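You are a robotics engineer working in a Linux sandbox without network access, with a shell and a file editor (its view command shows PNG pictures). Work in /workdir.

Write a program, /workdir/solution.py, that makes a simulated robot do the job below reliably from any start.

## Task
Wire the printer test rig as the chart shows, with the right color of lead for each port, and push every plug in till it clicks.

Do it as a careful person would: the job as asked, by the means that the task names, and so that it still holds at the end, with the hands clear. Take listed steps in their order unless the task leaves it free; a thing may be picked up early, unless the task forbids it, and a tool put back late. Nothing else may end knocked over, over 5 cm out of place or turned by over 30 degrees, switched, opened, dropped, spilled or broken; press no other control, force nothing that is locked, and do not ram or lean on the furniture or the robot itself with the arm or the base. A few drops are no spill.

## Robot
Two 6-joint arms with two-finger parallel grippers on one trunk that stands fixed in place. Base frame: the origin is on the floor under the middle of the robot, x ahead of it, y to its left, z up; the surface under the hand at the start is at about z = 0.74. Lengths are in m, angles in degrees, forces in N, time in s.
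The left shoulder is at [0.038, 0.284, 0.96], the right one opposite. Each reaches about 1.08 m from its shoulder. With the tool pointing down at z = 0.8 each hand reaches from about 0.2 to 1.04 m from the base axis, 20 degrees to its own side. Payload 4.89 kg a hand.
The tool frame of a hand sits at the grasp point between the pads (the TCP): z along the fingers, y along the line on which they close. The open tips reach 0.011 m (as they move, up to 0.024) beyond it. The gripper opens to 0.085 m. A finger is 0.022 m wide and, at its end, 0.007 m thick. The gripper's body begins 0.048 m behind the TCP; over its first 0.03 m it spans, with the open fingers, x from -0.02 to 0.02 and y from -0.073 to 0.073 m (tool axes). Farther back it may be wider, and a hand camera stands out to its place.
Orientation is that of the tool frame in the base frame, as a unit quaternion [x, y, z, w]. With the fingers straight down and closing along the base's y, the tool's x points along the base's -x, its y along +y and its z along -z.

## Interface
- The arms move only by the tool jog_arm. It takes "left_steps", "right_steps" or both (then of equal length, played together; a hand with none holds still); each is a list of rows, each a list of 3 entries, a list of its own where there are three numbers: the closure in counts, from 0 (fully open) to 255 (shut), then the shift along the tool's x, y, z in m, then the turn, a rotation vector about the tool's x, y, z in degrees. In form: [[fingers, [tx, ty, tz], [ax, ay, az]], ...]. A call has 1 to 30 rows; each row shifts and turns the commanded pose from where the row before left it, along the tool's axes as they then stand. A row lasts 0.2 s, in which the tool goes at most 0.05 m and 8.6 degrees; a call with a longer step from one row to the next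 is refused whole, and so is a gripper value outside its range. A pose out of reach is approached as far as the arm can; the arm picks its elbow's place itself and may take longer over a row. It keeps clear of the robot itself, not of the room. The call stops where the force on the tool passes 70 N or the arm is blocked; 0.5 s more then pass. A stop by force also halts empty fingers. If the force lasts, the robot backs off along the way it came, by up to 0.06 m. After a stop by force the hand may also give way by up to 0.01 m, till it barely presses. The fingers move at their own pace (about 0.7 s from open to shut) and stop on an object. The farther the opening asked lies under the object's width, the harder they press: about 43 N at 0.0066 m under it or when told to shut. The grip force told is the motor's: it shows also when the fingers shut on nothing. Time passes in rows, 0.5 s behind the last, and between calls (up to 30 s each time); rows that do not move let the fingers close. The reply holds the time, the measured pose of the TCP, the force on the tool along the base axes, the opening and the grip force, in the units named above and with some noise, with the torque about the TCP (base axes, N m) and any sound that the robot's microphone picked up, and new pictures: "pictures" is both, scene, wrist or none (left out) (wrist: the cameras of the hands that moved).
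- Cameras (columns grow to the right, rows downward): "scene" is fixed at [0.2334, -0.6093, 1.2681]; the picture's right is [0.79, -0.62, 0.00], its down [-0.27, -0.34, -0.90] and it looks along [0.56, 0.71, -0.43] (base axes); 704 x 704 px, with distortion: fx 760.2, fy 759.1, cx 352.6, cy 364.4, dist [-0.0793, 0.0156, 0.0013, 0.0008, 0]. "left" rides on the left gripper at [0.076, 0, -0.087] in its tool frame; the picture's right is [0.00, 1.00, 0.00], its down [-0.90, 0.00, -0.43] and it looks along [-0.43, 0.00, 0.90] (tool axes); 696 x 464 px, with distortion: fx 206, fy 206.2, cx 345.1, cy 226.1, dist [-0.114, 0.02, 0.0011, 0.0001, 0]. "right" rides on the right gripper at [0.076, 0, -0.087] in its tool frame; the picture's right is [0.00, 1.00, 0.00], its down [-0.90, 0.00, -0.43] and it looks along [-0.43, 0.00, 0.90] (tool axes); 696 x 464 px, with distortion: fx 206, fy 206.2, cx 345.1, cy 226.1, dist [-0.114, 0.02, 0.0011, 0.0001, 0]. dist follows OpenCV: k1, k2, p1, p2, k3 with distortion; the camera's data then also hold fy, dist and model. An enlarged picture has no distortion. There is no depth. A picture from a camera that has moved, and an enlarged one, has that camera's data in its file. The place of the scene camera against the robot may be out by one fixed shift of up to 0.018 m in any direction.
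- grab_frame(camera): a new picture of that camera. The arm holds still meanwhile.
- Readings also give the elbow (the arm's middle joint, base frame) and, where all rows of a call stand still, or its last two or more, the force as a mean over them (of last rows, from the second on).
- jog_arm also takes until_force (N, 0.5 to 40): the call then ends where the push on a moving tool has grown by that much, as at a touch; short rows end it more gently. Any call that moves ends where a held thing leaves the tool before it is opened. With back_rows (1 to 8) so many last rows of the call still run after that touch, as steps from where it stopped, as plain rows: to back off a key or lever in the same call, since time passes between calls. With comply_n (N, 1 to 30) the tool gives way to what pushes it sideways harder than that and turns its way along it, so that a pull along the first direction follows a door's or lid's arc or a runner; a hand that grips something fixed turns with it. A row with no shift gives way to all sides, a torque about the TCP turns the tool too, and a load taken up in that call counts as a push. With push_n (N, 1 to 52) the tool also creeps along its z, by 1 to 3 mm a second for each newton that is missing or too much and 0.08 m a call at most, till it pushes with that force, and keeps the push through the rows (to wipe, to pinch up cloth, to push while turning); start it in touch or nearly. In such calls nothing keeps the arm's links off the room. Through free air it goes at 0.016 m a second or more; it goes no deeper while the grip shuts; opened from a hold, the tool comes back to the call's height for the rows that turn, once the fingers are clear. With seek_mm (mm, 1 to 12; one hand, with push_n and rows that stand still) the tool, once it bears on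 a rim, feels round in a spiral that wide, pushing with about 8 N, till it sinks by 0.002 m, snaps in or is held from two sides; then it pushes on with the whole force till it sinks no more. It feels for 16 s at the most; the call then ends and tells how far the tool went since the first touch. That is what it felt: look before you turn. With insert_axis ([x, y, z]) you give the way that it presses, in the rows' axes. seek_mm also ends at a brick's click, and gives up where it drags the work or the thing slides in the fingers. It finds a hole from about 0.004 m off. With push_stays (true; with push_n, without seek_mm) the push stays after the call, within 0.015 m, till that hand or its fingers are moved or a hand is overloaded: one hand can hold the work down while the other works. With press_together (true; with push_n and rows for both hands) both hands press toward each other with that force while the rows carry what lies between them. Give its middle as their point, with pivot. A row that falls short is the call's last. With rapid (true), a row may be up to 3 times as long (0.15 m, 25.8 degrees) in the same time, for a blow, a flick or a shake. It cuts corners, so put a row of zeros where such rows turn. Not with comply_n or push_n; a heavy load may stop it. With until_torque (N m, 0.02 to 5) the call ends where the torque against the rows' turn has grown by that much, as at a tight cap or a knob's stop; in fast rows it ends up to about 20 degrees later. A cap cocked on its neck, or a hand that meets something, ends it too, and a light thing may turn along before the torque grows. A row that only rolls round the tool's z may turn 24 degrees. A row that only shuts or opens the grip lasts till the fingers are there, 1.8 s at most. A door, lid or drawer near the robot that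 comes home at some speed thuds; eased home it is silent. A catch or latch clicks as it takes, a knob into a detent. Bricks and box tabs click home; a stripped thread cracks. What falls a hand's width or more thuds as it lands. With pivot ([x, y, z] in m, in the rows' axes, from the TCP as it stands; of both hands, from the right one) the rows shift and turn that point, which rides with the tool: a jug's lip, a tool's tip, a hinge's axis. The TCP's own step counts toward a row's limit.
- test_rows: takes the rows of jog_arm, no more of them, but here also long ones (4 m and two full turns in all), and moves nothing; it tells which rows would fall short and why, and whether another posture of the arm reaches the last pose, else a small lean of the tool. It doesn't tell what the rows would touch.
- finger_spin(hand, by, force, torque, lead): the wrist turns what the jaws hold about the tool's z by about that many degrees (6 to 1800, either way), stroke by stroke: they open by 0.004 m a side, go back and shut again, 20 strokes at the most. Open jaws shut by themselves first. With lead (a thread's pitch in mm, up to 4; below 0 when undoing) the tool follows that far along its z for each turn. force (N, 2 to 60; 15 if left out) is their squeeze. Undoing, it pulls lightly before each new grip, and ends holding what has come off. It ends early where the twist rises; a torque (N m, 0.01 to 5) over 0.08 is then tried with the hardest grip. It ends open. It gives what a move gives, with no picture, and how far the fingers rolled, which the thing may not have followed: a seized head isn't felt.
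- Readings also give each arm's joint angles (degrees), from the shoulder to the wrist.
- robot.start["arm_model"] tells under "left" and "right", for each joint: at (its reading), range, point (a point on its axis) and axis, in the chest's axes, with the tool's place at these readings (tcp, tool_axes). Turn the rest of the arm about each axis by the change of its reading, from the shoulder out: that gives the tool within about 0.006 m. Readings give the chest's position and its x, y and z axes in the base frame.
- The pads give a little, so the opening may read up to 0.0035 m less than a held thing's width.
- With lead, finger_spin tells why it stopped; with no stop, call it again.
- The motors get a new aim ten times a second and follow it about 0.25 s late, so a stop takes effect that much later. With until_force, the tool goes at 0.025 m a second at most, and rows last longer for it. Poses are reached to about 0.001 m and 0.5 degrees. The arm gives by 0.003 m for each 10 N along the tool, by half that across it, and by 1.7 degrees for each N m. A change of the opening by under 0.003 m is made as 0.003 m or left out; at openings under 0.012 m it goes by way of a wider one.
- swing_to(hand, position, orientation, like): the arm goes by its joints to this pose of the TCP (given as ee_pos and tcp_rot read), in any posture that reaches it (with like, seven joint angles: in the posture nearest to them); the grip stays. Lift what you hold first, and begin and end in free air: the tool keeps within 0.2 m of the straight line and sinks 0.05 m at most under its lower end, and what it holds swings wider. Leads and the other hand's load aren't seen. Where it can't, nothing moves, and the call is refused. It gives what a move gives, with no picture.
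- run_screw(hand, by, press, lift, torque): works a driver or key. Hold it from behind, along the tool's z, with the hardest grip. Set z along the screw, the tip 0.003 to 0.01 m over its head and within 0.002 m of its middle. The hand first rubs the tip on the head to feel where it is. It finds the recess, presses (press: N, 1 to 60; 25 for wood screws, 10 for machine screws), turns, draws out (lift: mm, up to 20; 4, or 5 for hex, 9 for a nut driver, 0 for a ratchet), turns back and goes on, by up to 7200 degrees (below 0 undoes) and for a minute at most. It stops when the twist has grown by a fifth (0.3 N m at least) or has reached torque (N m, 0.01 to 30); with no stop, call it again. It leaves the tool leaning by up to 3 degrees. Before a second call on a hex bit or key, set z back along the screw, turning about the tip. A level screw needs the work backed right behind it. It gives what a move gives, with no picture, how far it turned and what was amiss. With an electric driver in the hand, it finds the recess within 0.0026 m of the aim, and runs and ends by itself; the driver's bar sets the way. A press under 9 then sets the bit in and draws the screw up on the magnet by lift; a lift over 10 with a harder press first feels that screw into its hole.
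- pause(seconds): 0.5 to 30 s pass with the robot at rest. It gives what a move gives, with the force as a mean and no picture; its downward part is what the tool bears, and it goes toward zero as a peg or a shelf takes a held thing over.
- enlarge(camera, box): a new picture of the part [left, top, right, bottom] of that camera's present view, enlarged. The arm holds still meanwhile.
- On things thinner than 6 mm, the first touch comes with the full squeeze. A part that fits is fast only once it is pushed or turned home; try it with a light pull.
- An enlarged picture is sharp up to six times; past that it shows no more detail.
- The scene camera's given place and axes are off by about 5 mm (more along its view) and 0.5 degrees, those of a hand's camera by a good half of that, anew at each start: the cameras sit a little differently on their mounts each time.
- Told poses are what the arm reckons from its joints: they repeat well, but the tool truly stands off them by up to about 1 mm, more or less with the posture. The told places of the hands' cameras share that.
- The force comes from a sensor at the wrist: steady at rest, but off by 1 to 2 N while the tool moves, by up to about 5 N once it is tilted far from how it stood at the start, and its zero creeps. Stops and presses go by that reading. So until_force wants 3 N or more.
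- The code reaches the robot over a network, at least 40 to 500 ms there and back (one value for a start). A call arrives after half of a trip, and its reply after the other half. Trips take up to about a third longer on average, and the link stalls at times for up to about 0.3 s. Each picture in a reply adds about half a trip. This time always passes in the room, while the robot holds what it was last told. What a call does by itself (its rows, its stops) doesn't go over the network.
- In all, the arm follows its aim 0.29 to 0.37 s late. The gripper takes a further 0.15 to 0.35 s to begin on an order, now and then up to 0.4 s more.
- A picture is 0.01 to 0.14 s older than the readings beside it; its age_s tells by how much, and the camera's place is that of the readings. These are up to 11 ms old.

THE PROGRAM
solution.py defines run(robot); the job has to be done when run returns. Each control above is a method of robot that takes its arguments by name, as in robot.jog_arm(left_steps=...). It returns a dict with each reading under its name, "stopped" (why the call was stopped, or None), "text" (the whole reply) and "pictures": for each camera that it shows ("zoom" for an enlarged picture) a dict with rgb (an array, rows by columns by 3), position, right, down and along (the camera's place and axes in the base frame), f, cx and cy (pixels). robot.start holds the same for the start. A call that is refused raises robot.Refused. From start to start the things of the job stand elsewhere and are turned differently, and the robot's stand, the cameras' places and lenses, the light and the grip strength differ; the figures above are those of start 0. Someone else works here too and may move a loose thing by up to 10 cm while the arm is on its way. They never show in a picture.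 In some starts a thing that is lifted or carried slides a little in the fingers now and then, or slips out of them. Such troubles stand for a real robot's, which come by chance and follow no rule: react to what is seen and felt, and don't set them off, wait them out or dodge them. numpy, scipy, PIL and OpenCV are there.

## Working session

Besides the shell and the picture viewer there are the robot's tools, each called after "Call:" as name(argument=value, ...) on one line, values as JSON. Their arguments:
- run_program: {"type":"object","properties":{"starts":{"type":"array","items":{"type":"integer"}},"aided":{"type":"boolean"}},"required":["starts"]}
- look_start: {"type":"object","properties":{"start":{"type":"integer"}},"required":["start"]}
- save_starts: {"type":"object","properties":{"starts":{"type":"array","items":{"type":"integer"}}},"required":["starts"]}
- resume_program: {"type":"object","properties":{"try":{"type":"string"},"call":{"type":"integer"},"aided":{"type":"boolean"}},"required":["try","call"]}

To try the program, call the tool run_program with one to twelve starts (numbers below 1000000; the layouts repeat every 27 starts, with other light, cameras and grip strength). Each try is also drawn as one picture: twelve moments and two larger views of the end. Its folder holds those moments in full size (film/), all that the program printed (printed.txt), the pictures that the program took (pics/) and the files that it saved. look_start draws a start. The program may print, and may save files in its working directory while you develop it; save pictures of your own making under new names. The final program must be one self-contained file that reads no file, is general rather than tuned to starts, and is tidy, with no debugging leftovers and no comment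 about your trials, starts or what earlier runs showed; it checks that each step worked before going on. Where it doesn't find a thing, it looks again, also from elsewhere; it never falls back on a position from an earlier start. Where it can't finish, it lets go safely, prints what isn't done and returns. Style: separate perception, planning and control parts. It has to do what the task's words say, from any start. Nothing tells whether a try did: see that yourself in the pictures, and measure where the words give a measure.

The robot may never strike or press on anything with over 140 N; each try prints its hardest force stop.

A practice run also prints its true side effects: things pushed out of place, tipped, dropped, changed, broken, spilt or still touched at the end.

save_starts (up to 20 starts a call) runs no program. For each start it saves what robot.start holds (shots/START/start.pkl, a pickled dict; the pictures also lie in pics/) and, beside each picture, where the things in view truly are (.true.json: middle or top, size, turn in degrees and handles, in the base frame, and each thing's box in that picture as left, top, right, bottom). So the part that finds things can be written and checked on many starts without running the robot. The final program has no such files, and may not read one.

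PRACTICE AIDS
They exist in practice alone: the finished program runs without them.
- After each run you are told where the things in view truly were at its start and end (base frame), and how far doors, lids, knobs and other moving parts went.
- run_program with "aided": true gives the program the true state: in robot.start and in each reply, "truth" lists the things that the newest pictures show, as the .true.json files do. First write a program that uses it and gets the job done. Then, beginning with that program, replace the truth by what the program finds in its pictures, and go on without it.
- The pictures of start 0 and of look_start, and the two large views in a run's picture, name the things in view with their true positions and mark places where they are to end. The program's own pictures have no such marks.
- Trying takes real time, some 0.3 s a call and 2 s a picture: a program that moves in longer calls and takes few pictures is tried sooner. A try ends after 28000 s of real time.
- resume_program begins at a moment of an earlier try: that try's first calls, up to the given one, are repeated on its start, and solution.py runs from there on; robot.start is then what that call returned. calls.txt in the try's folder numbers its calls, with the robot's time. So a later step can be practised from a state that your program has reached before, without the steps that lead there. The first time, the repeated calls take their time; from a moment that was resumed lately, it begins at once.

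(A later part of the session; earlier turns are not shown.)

View /workdir/v/chk2_a.png

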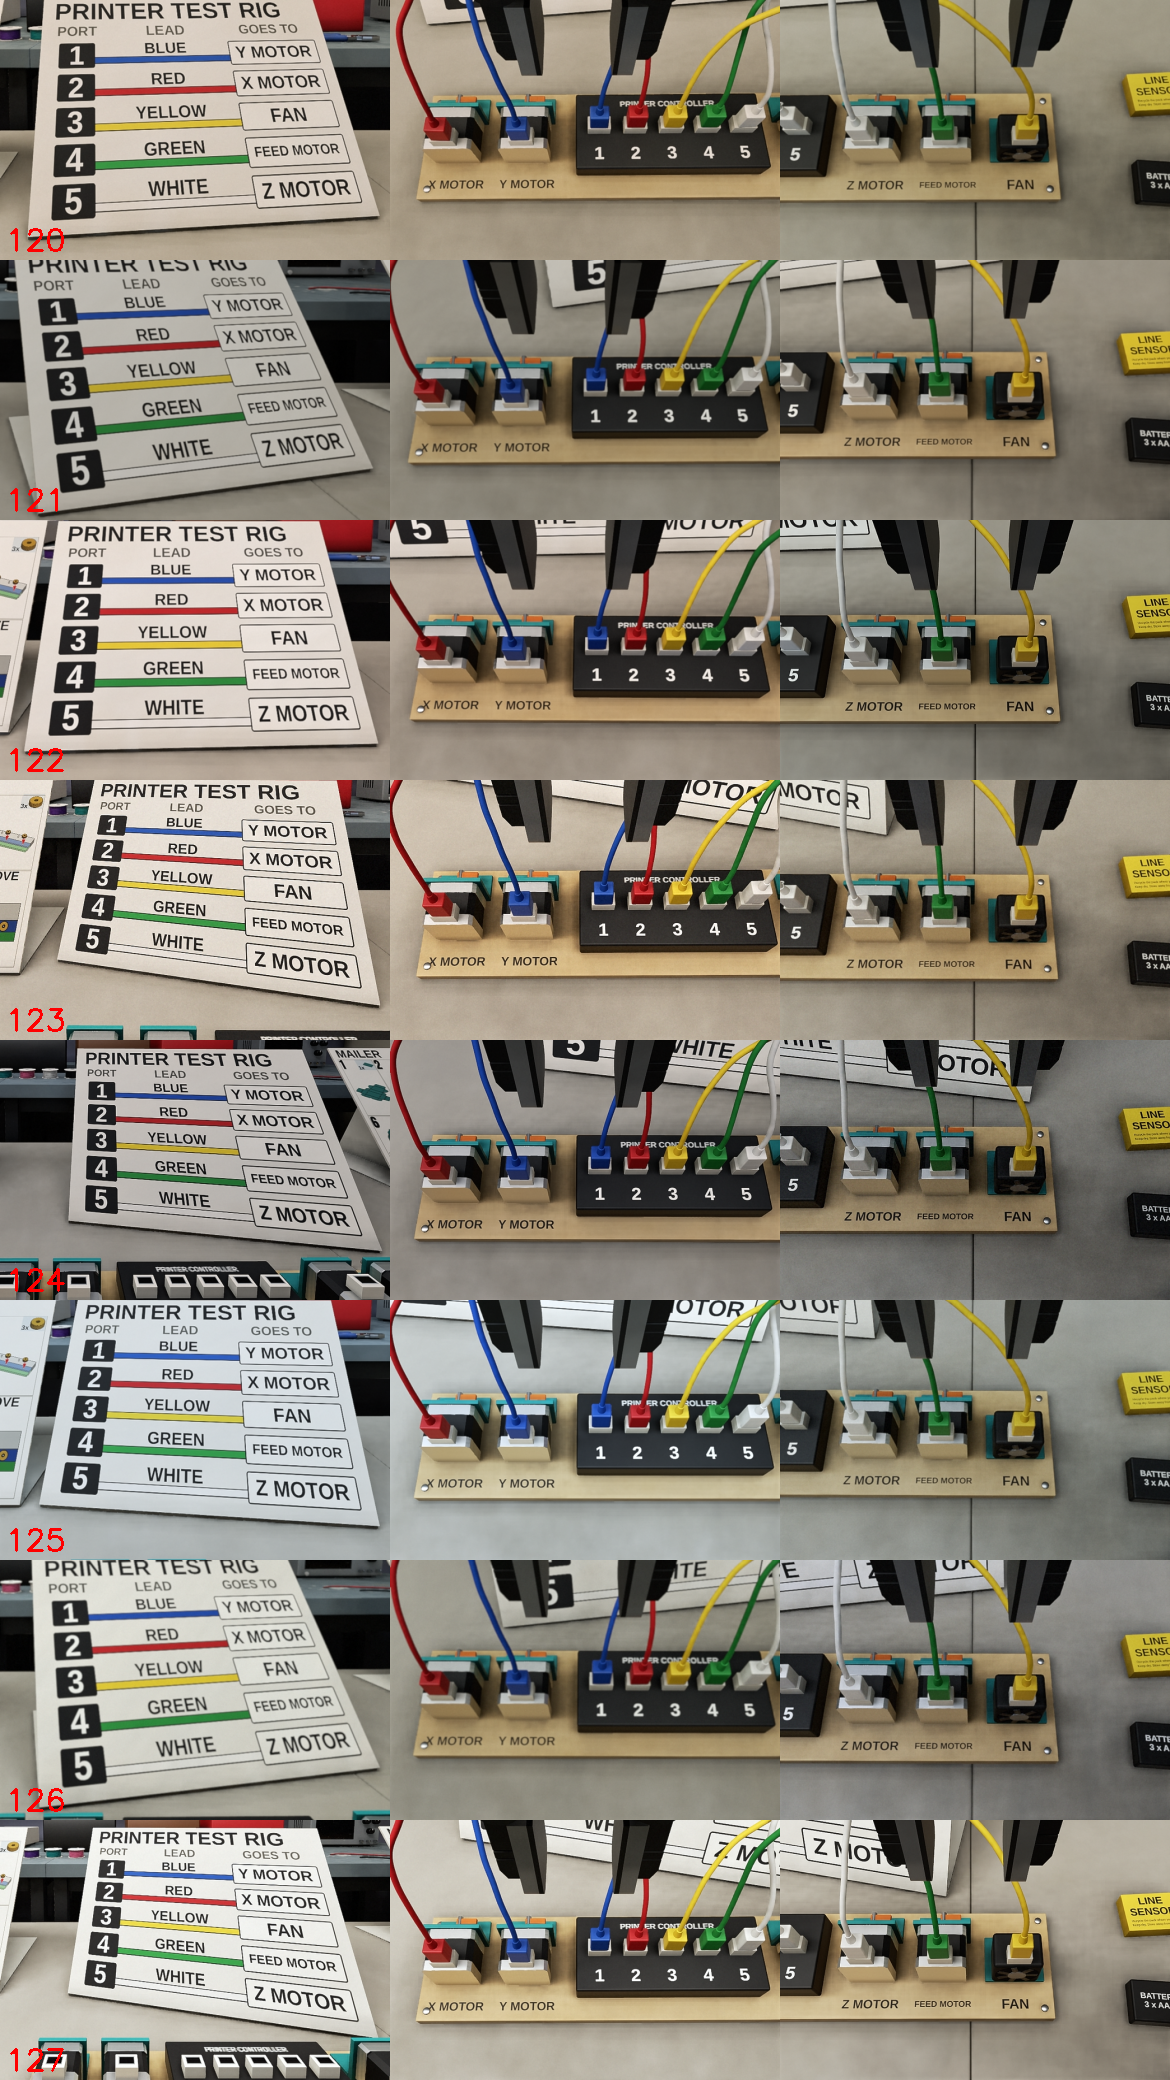

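View /workdir/v/chk2_b.png

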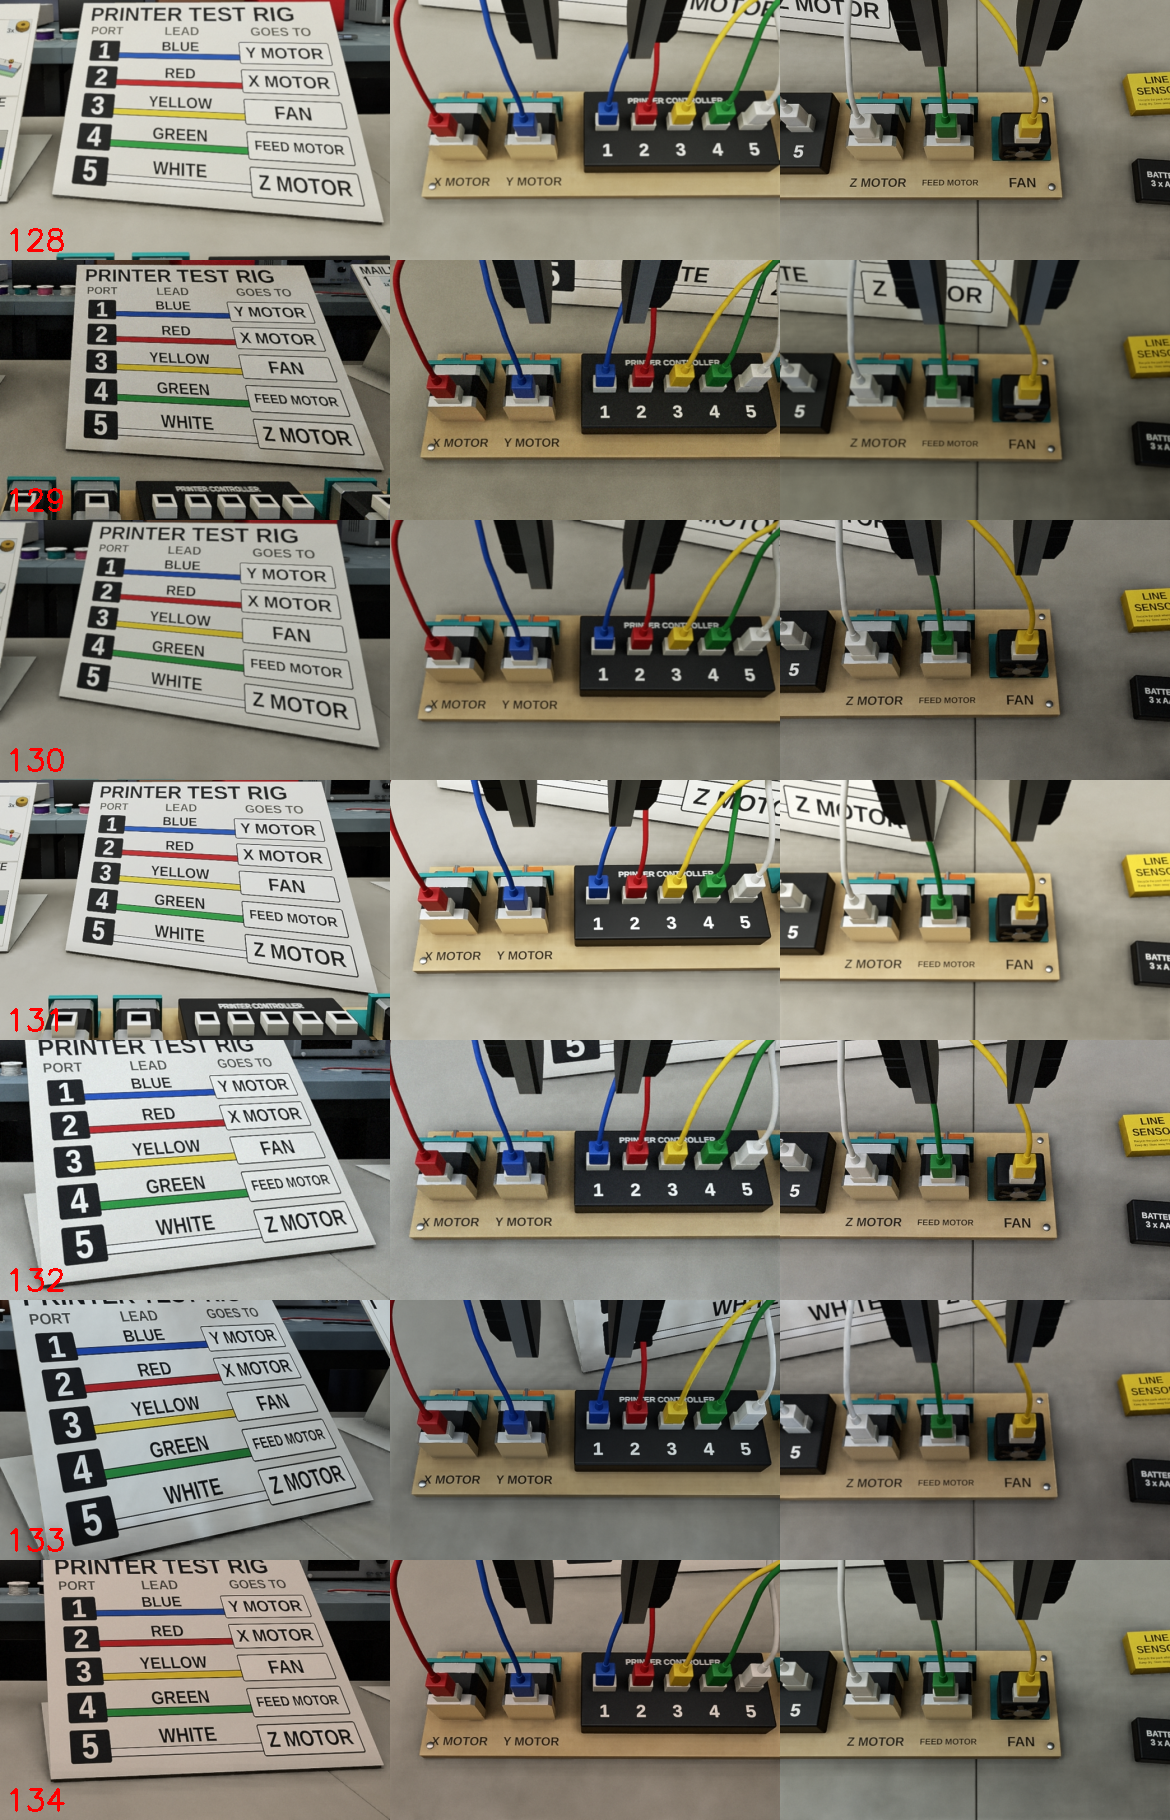

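Call:
run_program(starts=[4711,90210,653001])

```text
start 4711: the program ran to its end; ended at 667 s after 327 calls; force stops 0; side effects: none; picture: runs/033_start4711/film.png
truly, at the start (base frame, m): motor lead middle [0.723, -0.016, 0.743]; motor plug middle [0.723, 0.208, 0.746], turned 0.0 degrees; motor plug middle [0.722, -0.239, 0.746], turned 180.0 degrees; motor lead middle [0.773, -0.033, 0.743]; motor plug middle [0.78, 0.19, 0.746], turned -6.0 degrees; motor plug middle [0.771, -0.257, 0.746], turned 177.0 degrees; motor lead middle [0.68, 0.07, 0.743]; motor plug middle [0.671, 0.293, 0.746], turned 2.0 degrees; motor plug middle [0.688, -0.153, 0.746], turned -178.0 degrees; motor lead middle [0.814, 0.028, 0.743]; motor plug middle [0.795, 0.248, 0.746], turned 19.0 degrees; motor plug middle [0.811, -0.195, 0.746], turned -178.0 degrees; motor lead middle [0.743, 0.143, 0.743]; motor plug middle [0.727, 0.366, 0.746], turned 4.0 degrees; motor plug middle [0.758, -0.08, 0.746], turned -176.0 degrees; knurled nut middle [0.79, 0.38, 0.747], turned -90.0 degrees
truly, at the end (base frame, m): motor lead middle [0.938, 0.14, 0.904]; motor plug middle [0.877, 0.17, 0.817], turned 90.0 degrees; motor plug middle [0.894, 0.104, 0.799], turned 90.0 degrees; motor lead middle [0.939, 0.15, 0.898]; motor plug middle [0.877, 0.235, 0.817], turned 89.0 degrees; motor plug middle [0.894, 0.071, 0.8], turned 91.0 degrees; motor lead middle [0.92, -0.088, 0.897]; motor plug middle [0.894, 0.04, 0.8], turned 89.0 degrees; motor plug middle [0.877, -0.22, 0.817], turned 90.0 degrees; motor lead middle [0.907, -0.072, 0.918]; motor plug middle [0.894, 0.008, 0.799], turned 90.0 degrees; motor plug middle [0.877, -0.155, 0.817], turned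 90.0 degrees; motor lead middle [0.926, -0.058, 0.913]; motor plug middle [0.894, -0.024, 0.8], turned 90.0 degrees; motor plug middle [0.877, -0.09, 0.817], turned 90.0 degrees; servo middle [0.762, -0.36, 0.749], turned -84.0 degrees
With the blue lead, a move was cut short (stopped in row 10 (left hand): the held thing left the tool; the commanded pose is now the measured one).
All leads are wired.

start 90210: the program ran to its end; ended at 610 s after 320 calls; force stops 0; side effects: none; picture: runs/033_start90210/film.png
truly, at the start (base frame, m): motor lead middle [0.703, -0.084, 0.743]; motor plug middle [0.709, 0.139, 0.746], turned -2.0 degrees; motor plug middle [0.695, -0.308, 0.746], turned 178.0 degrees; motor lead middle [0.778, -0.07, 0.743]; motor plug middle [0.792, 0.153, 0.746], turned -5.0 degrees; motor plug middle [0.767, -0.294, 0.746], turned 177.0 degrees; motor lead middle [0.7, -0.007, 0.744]; motor plug middle [0.695, 0.216, 0.746], turned 0.0 degrees; motor plug middle [0.746, -0.222, 0.746], turned -154.0 degrees; motor lead middle [0.819, 0.039, 0.743]; motor plug middle [0.836, 0.262, 0.746], turned -4.0 degrees; motor plug middle [0.802, -0.184, 0.746], turned 176.0 degrees; motor lead middle [0.765, 0.039, 0.743]; motor plug middle [0.783, 0.261, 0.746], turned -12.0 degrees; motor plug middle [0.755, -0.184, 0.746], turned 176.0 degrees; knurled nut middle [0.79, 0.33, 0.747], turned -90.0 degrees
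truly, at the end (base frame, m): motor lead middle [0.919, 0.079, 0.916]; motor plug middle [0.877, 0.12, 0.817], turned 90.0 degrees; motor plug middle [0.894, 0.054, 0.799], turned 90.0 degrees; motor lead middle [0.918, 0.099, 0.914]; motor plug middle [0.877, 0.185, 0.817], turned 90.0 degrees; motor plug middle [0.894, 0.021, 0.8], turned 89.0 degrees; motor lead middle [0.899, -0.138, 0.906]; motor plug middle [0.894, -0.01, 0.8], turned 89.0 degrees; motor plug middle [0.877, -0.27, 0.817], turned 90.0 degrees; motor lead middle [0.899, -0.121, 0.919]; motor plug middle [0.894, -0.042, 0.799], turned 89.0 degrees; motor plug middle [0.877, -0.205, 0.817], turned 90.0 degrees; motor lead middle [0.912, -0.105, 0.919]; motor plug middle [0.894, -0.074, 0.8], turned 90.0 degrees; motor plug middle [0.877, -0.14, 0.817], turned 90.0 degrees; servo middle [0.762, -0.41, 0.749], turned -84.0 degrees
All leads are wired.

start 653001: the program ran to its end; ended at 546 s after 286 calls; force stops 0; side effects: none; picture: runs/033_start653001/film.png
truly, at the start (base frame, m): motor lead middle [0.685, -0.015, 0.743]; motor plug middle [0.679, 0.209, 0.746], turned 1.0 degrees; motor plug middle [0.691, -0.238, 0.746], turned -179.0 degrees; motor lead middle [0.73, 0.004, 0.743]; motor plug middle [0.721, 0.227, 0.746], turned 5.0 degrees; motor plug middle [0.731, -0.22, 0.746], turned 180.0 degrees; motor lead middle [0.628, 0.072, 0.743]; motor plug middle [0.616, 0.295, 0.746], turned 3.0 degrees; motor plug middle [0.64, -0.152, 0.746], turned -177.0 degrees; motor lead middle [0.748, 0.06, 0.743]; motor plug middle [0.739, 0.283, 0.746], turned 8.0 degrees; motor plug middle [0.756, -0.163, 0.746], turned -178.0 degrees; motor lead middle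 [0.695, 0.135, 0.743]; motor plug middle [0.686, 0.359, 0.746], turned 2.0 degrees; motor plug middle [0.703, -0.088, 0.746], turned -178.0 degrees; knurled nut middle [0.74, 0.38, 0.747], turned -90.0 degrees
truly, at the end (base frame, m): motor lead middle [0.868, 0.131, 0.917]; motor plug middle [0.827, 0.17, 0.818], turned 91.0 degrees; motor plug middle [0.845, 0.104, 0.8], turned 90.0 degrees; motor lead middle [0.873, 0.147, 0.911]; motor plug middle [0.828, 0.235, 0.818], turned 90.0 degrees; motor plug middle [0.844, 0.071, 0.8], turned 90.0 degrees; motor lead middle [0.867, -0.089, 0.9]; motor plug middle [0.845, 0.04, 0.8], turned 90.0 degrees; motor plug middle [0.827, -0.22, 0.817], turned 90.0 degrees; motor lead middle [0.859, -0.071, 0.917]; motor plug middle [0.844, 0.008, 0.8], turned 90.0 degrees; motor plug middle [0.827, -0.155, 0.818], turned 90.0 degrees; motor lead middle [0.875, -0.055, 0.914]; motor plug middle [0.844, -0.024, 0.8], turned 91.0 degrees; motor plug middle [0.828, -0.09, 0.818], turned 90.0 degrees; servo middle [0.712, -0.36, 0.749], turned -84.0 degrees
All leads are wired.
```

```bash
cd /workdir && md5sum solution.py runs/033_start4711/solution.py runs/026_start108/solution.py && python - <<'E'
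import glob,cv2,numpy as np
rows=[]
for s in (4711,90210,653001):
    fs=sorted(glob.glob(f'runs/033_start{s}/pics/*_zoom.png'))
    t=[cv2.rotate(cv2.resize(cv2.imread(f),(450,300),interpolation=cv2.INTER_AREA),cv2.ROTATE_180) for f in (fs[11],fs[-2],fs[-1])]
    cv2.putText(t[0],str(s),(5,290),0,1.0,(0,0,255),2); rows.append(np.hstack(t))
cv2.imwrite('v/chk3.png',np.vstack(rows))
E
cat runs/02[678]_start1*/printed.txt runs/033_*/printed.txt | sed -E 's/With the [a-z]+ lead, //; s/row [0-9]+ \([a-z]+ hand\)//' | sort | uniq -c
```

```text
dd595256df8f3e2cc807c08dbc3ec9ae  solution.py
dd595256df8f3e2cc807c08dbc3ec9ae  runs/033_start4711/solution.py
dd595256df8f3e2cc807c08dbc3ec9ae  runs/026_start108/solution.py
     30 All leads are wired.
      5 a move was cut short (stopped in : the held thing left the tool; the commanded pose is now the measured one).
      3 a plug did not click into its socket.
```

View /workdir/v/chk3.png

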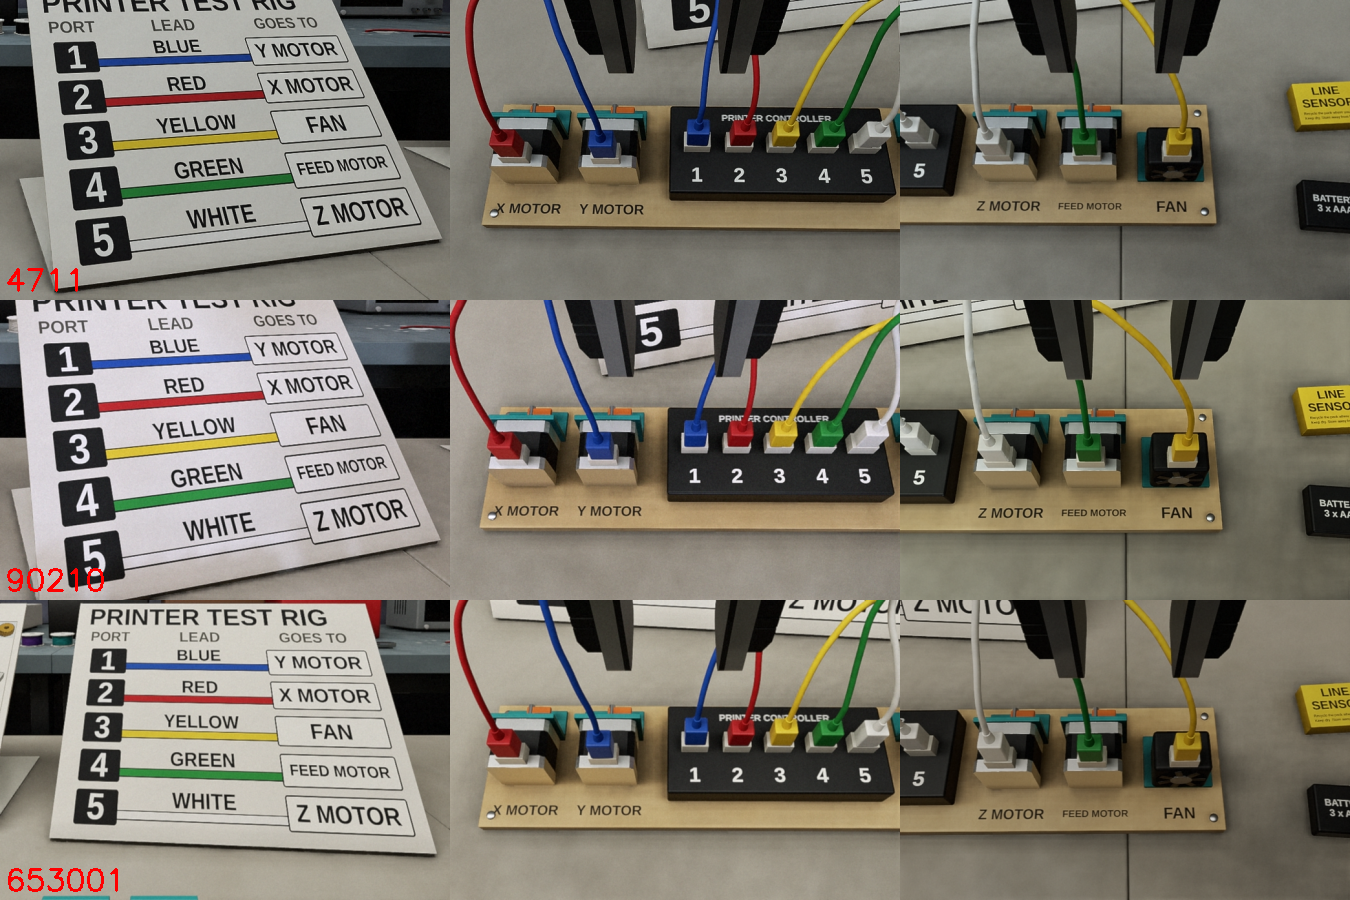

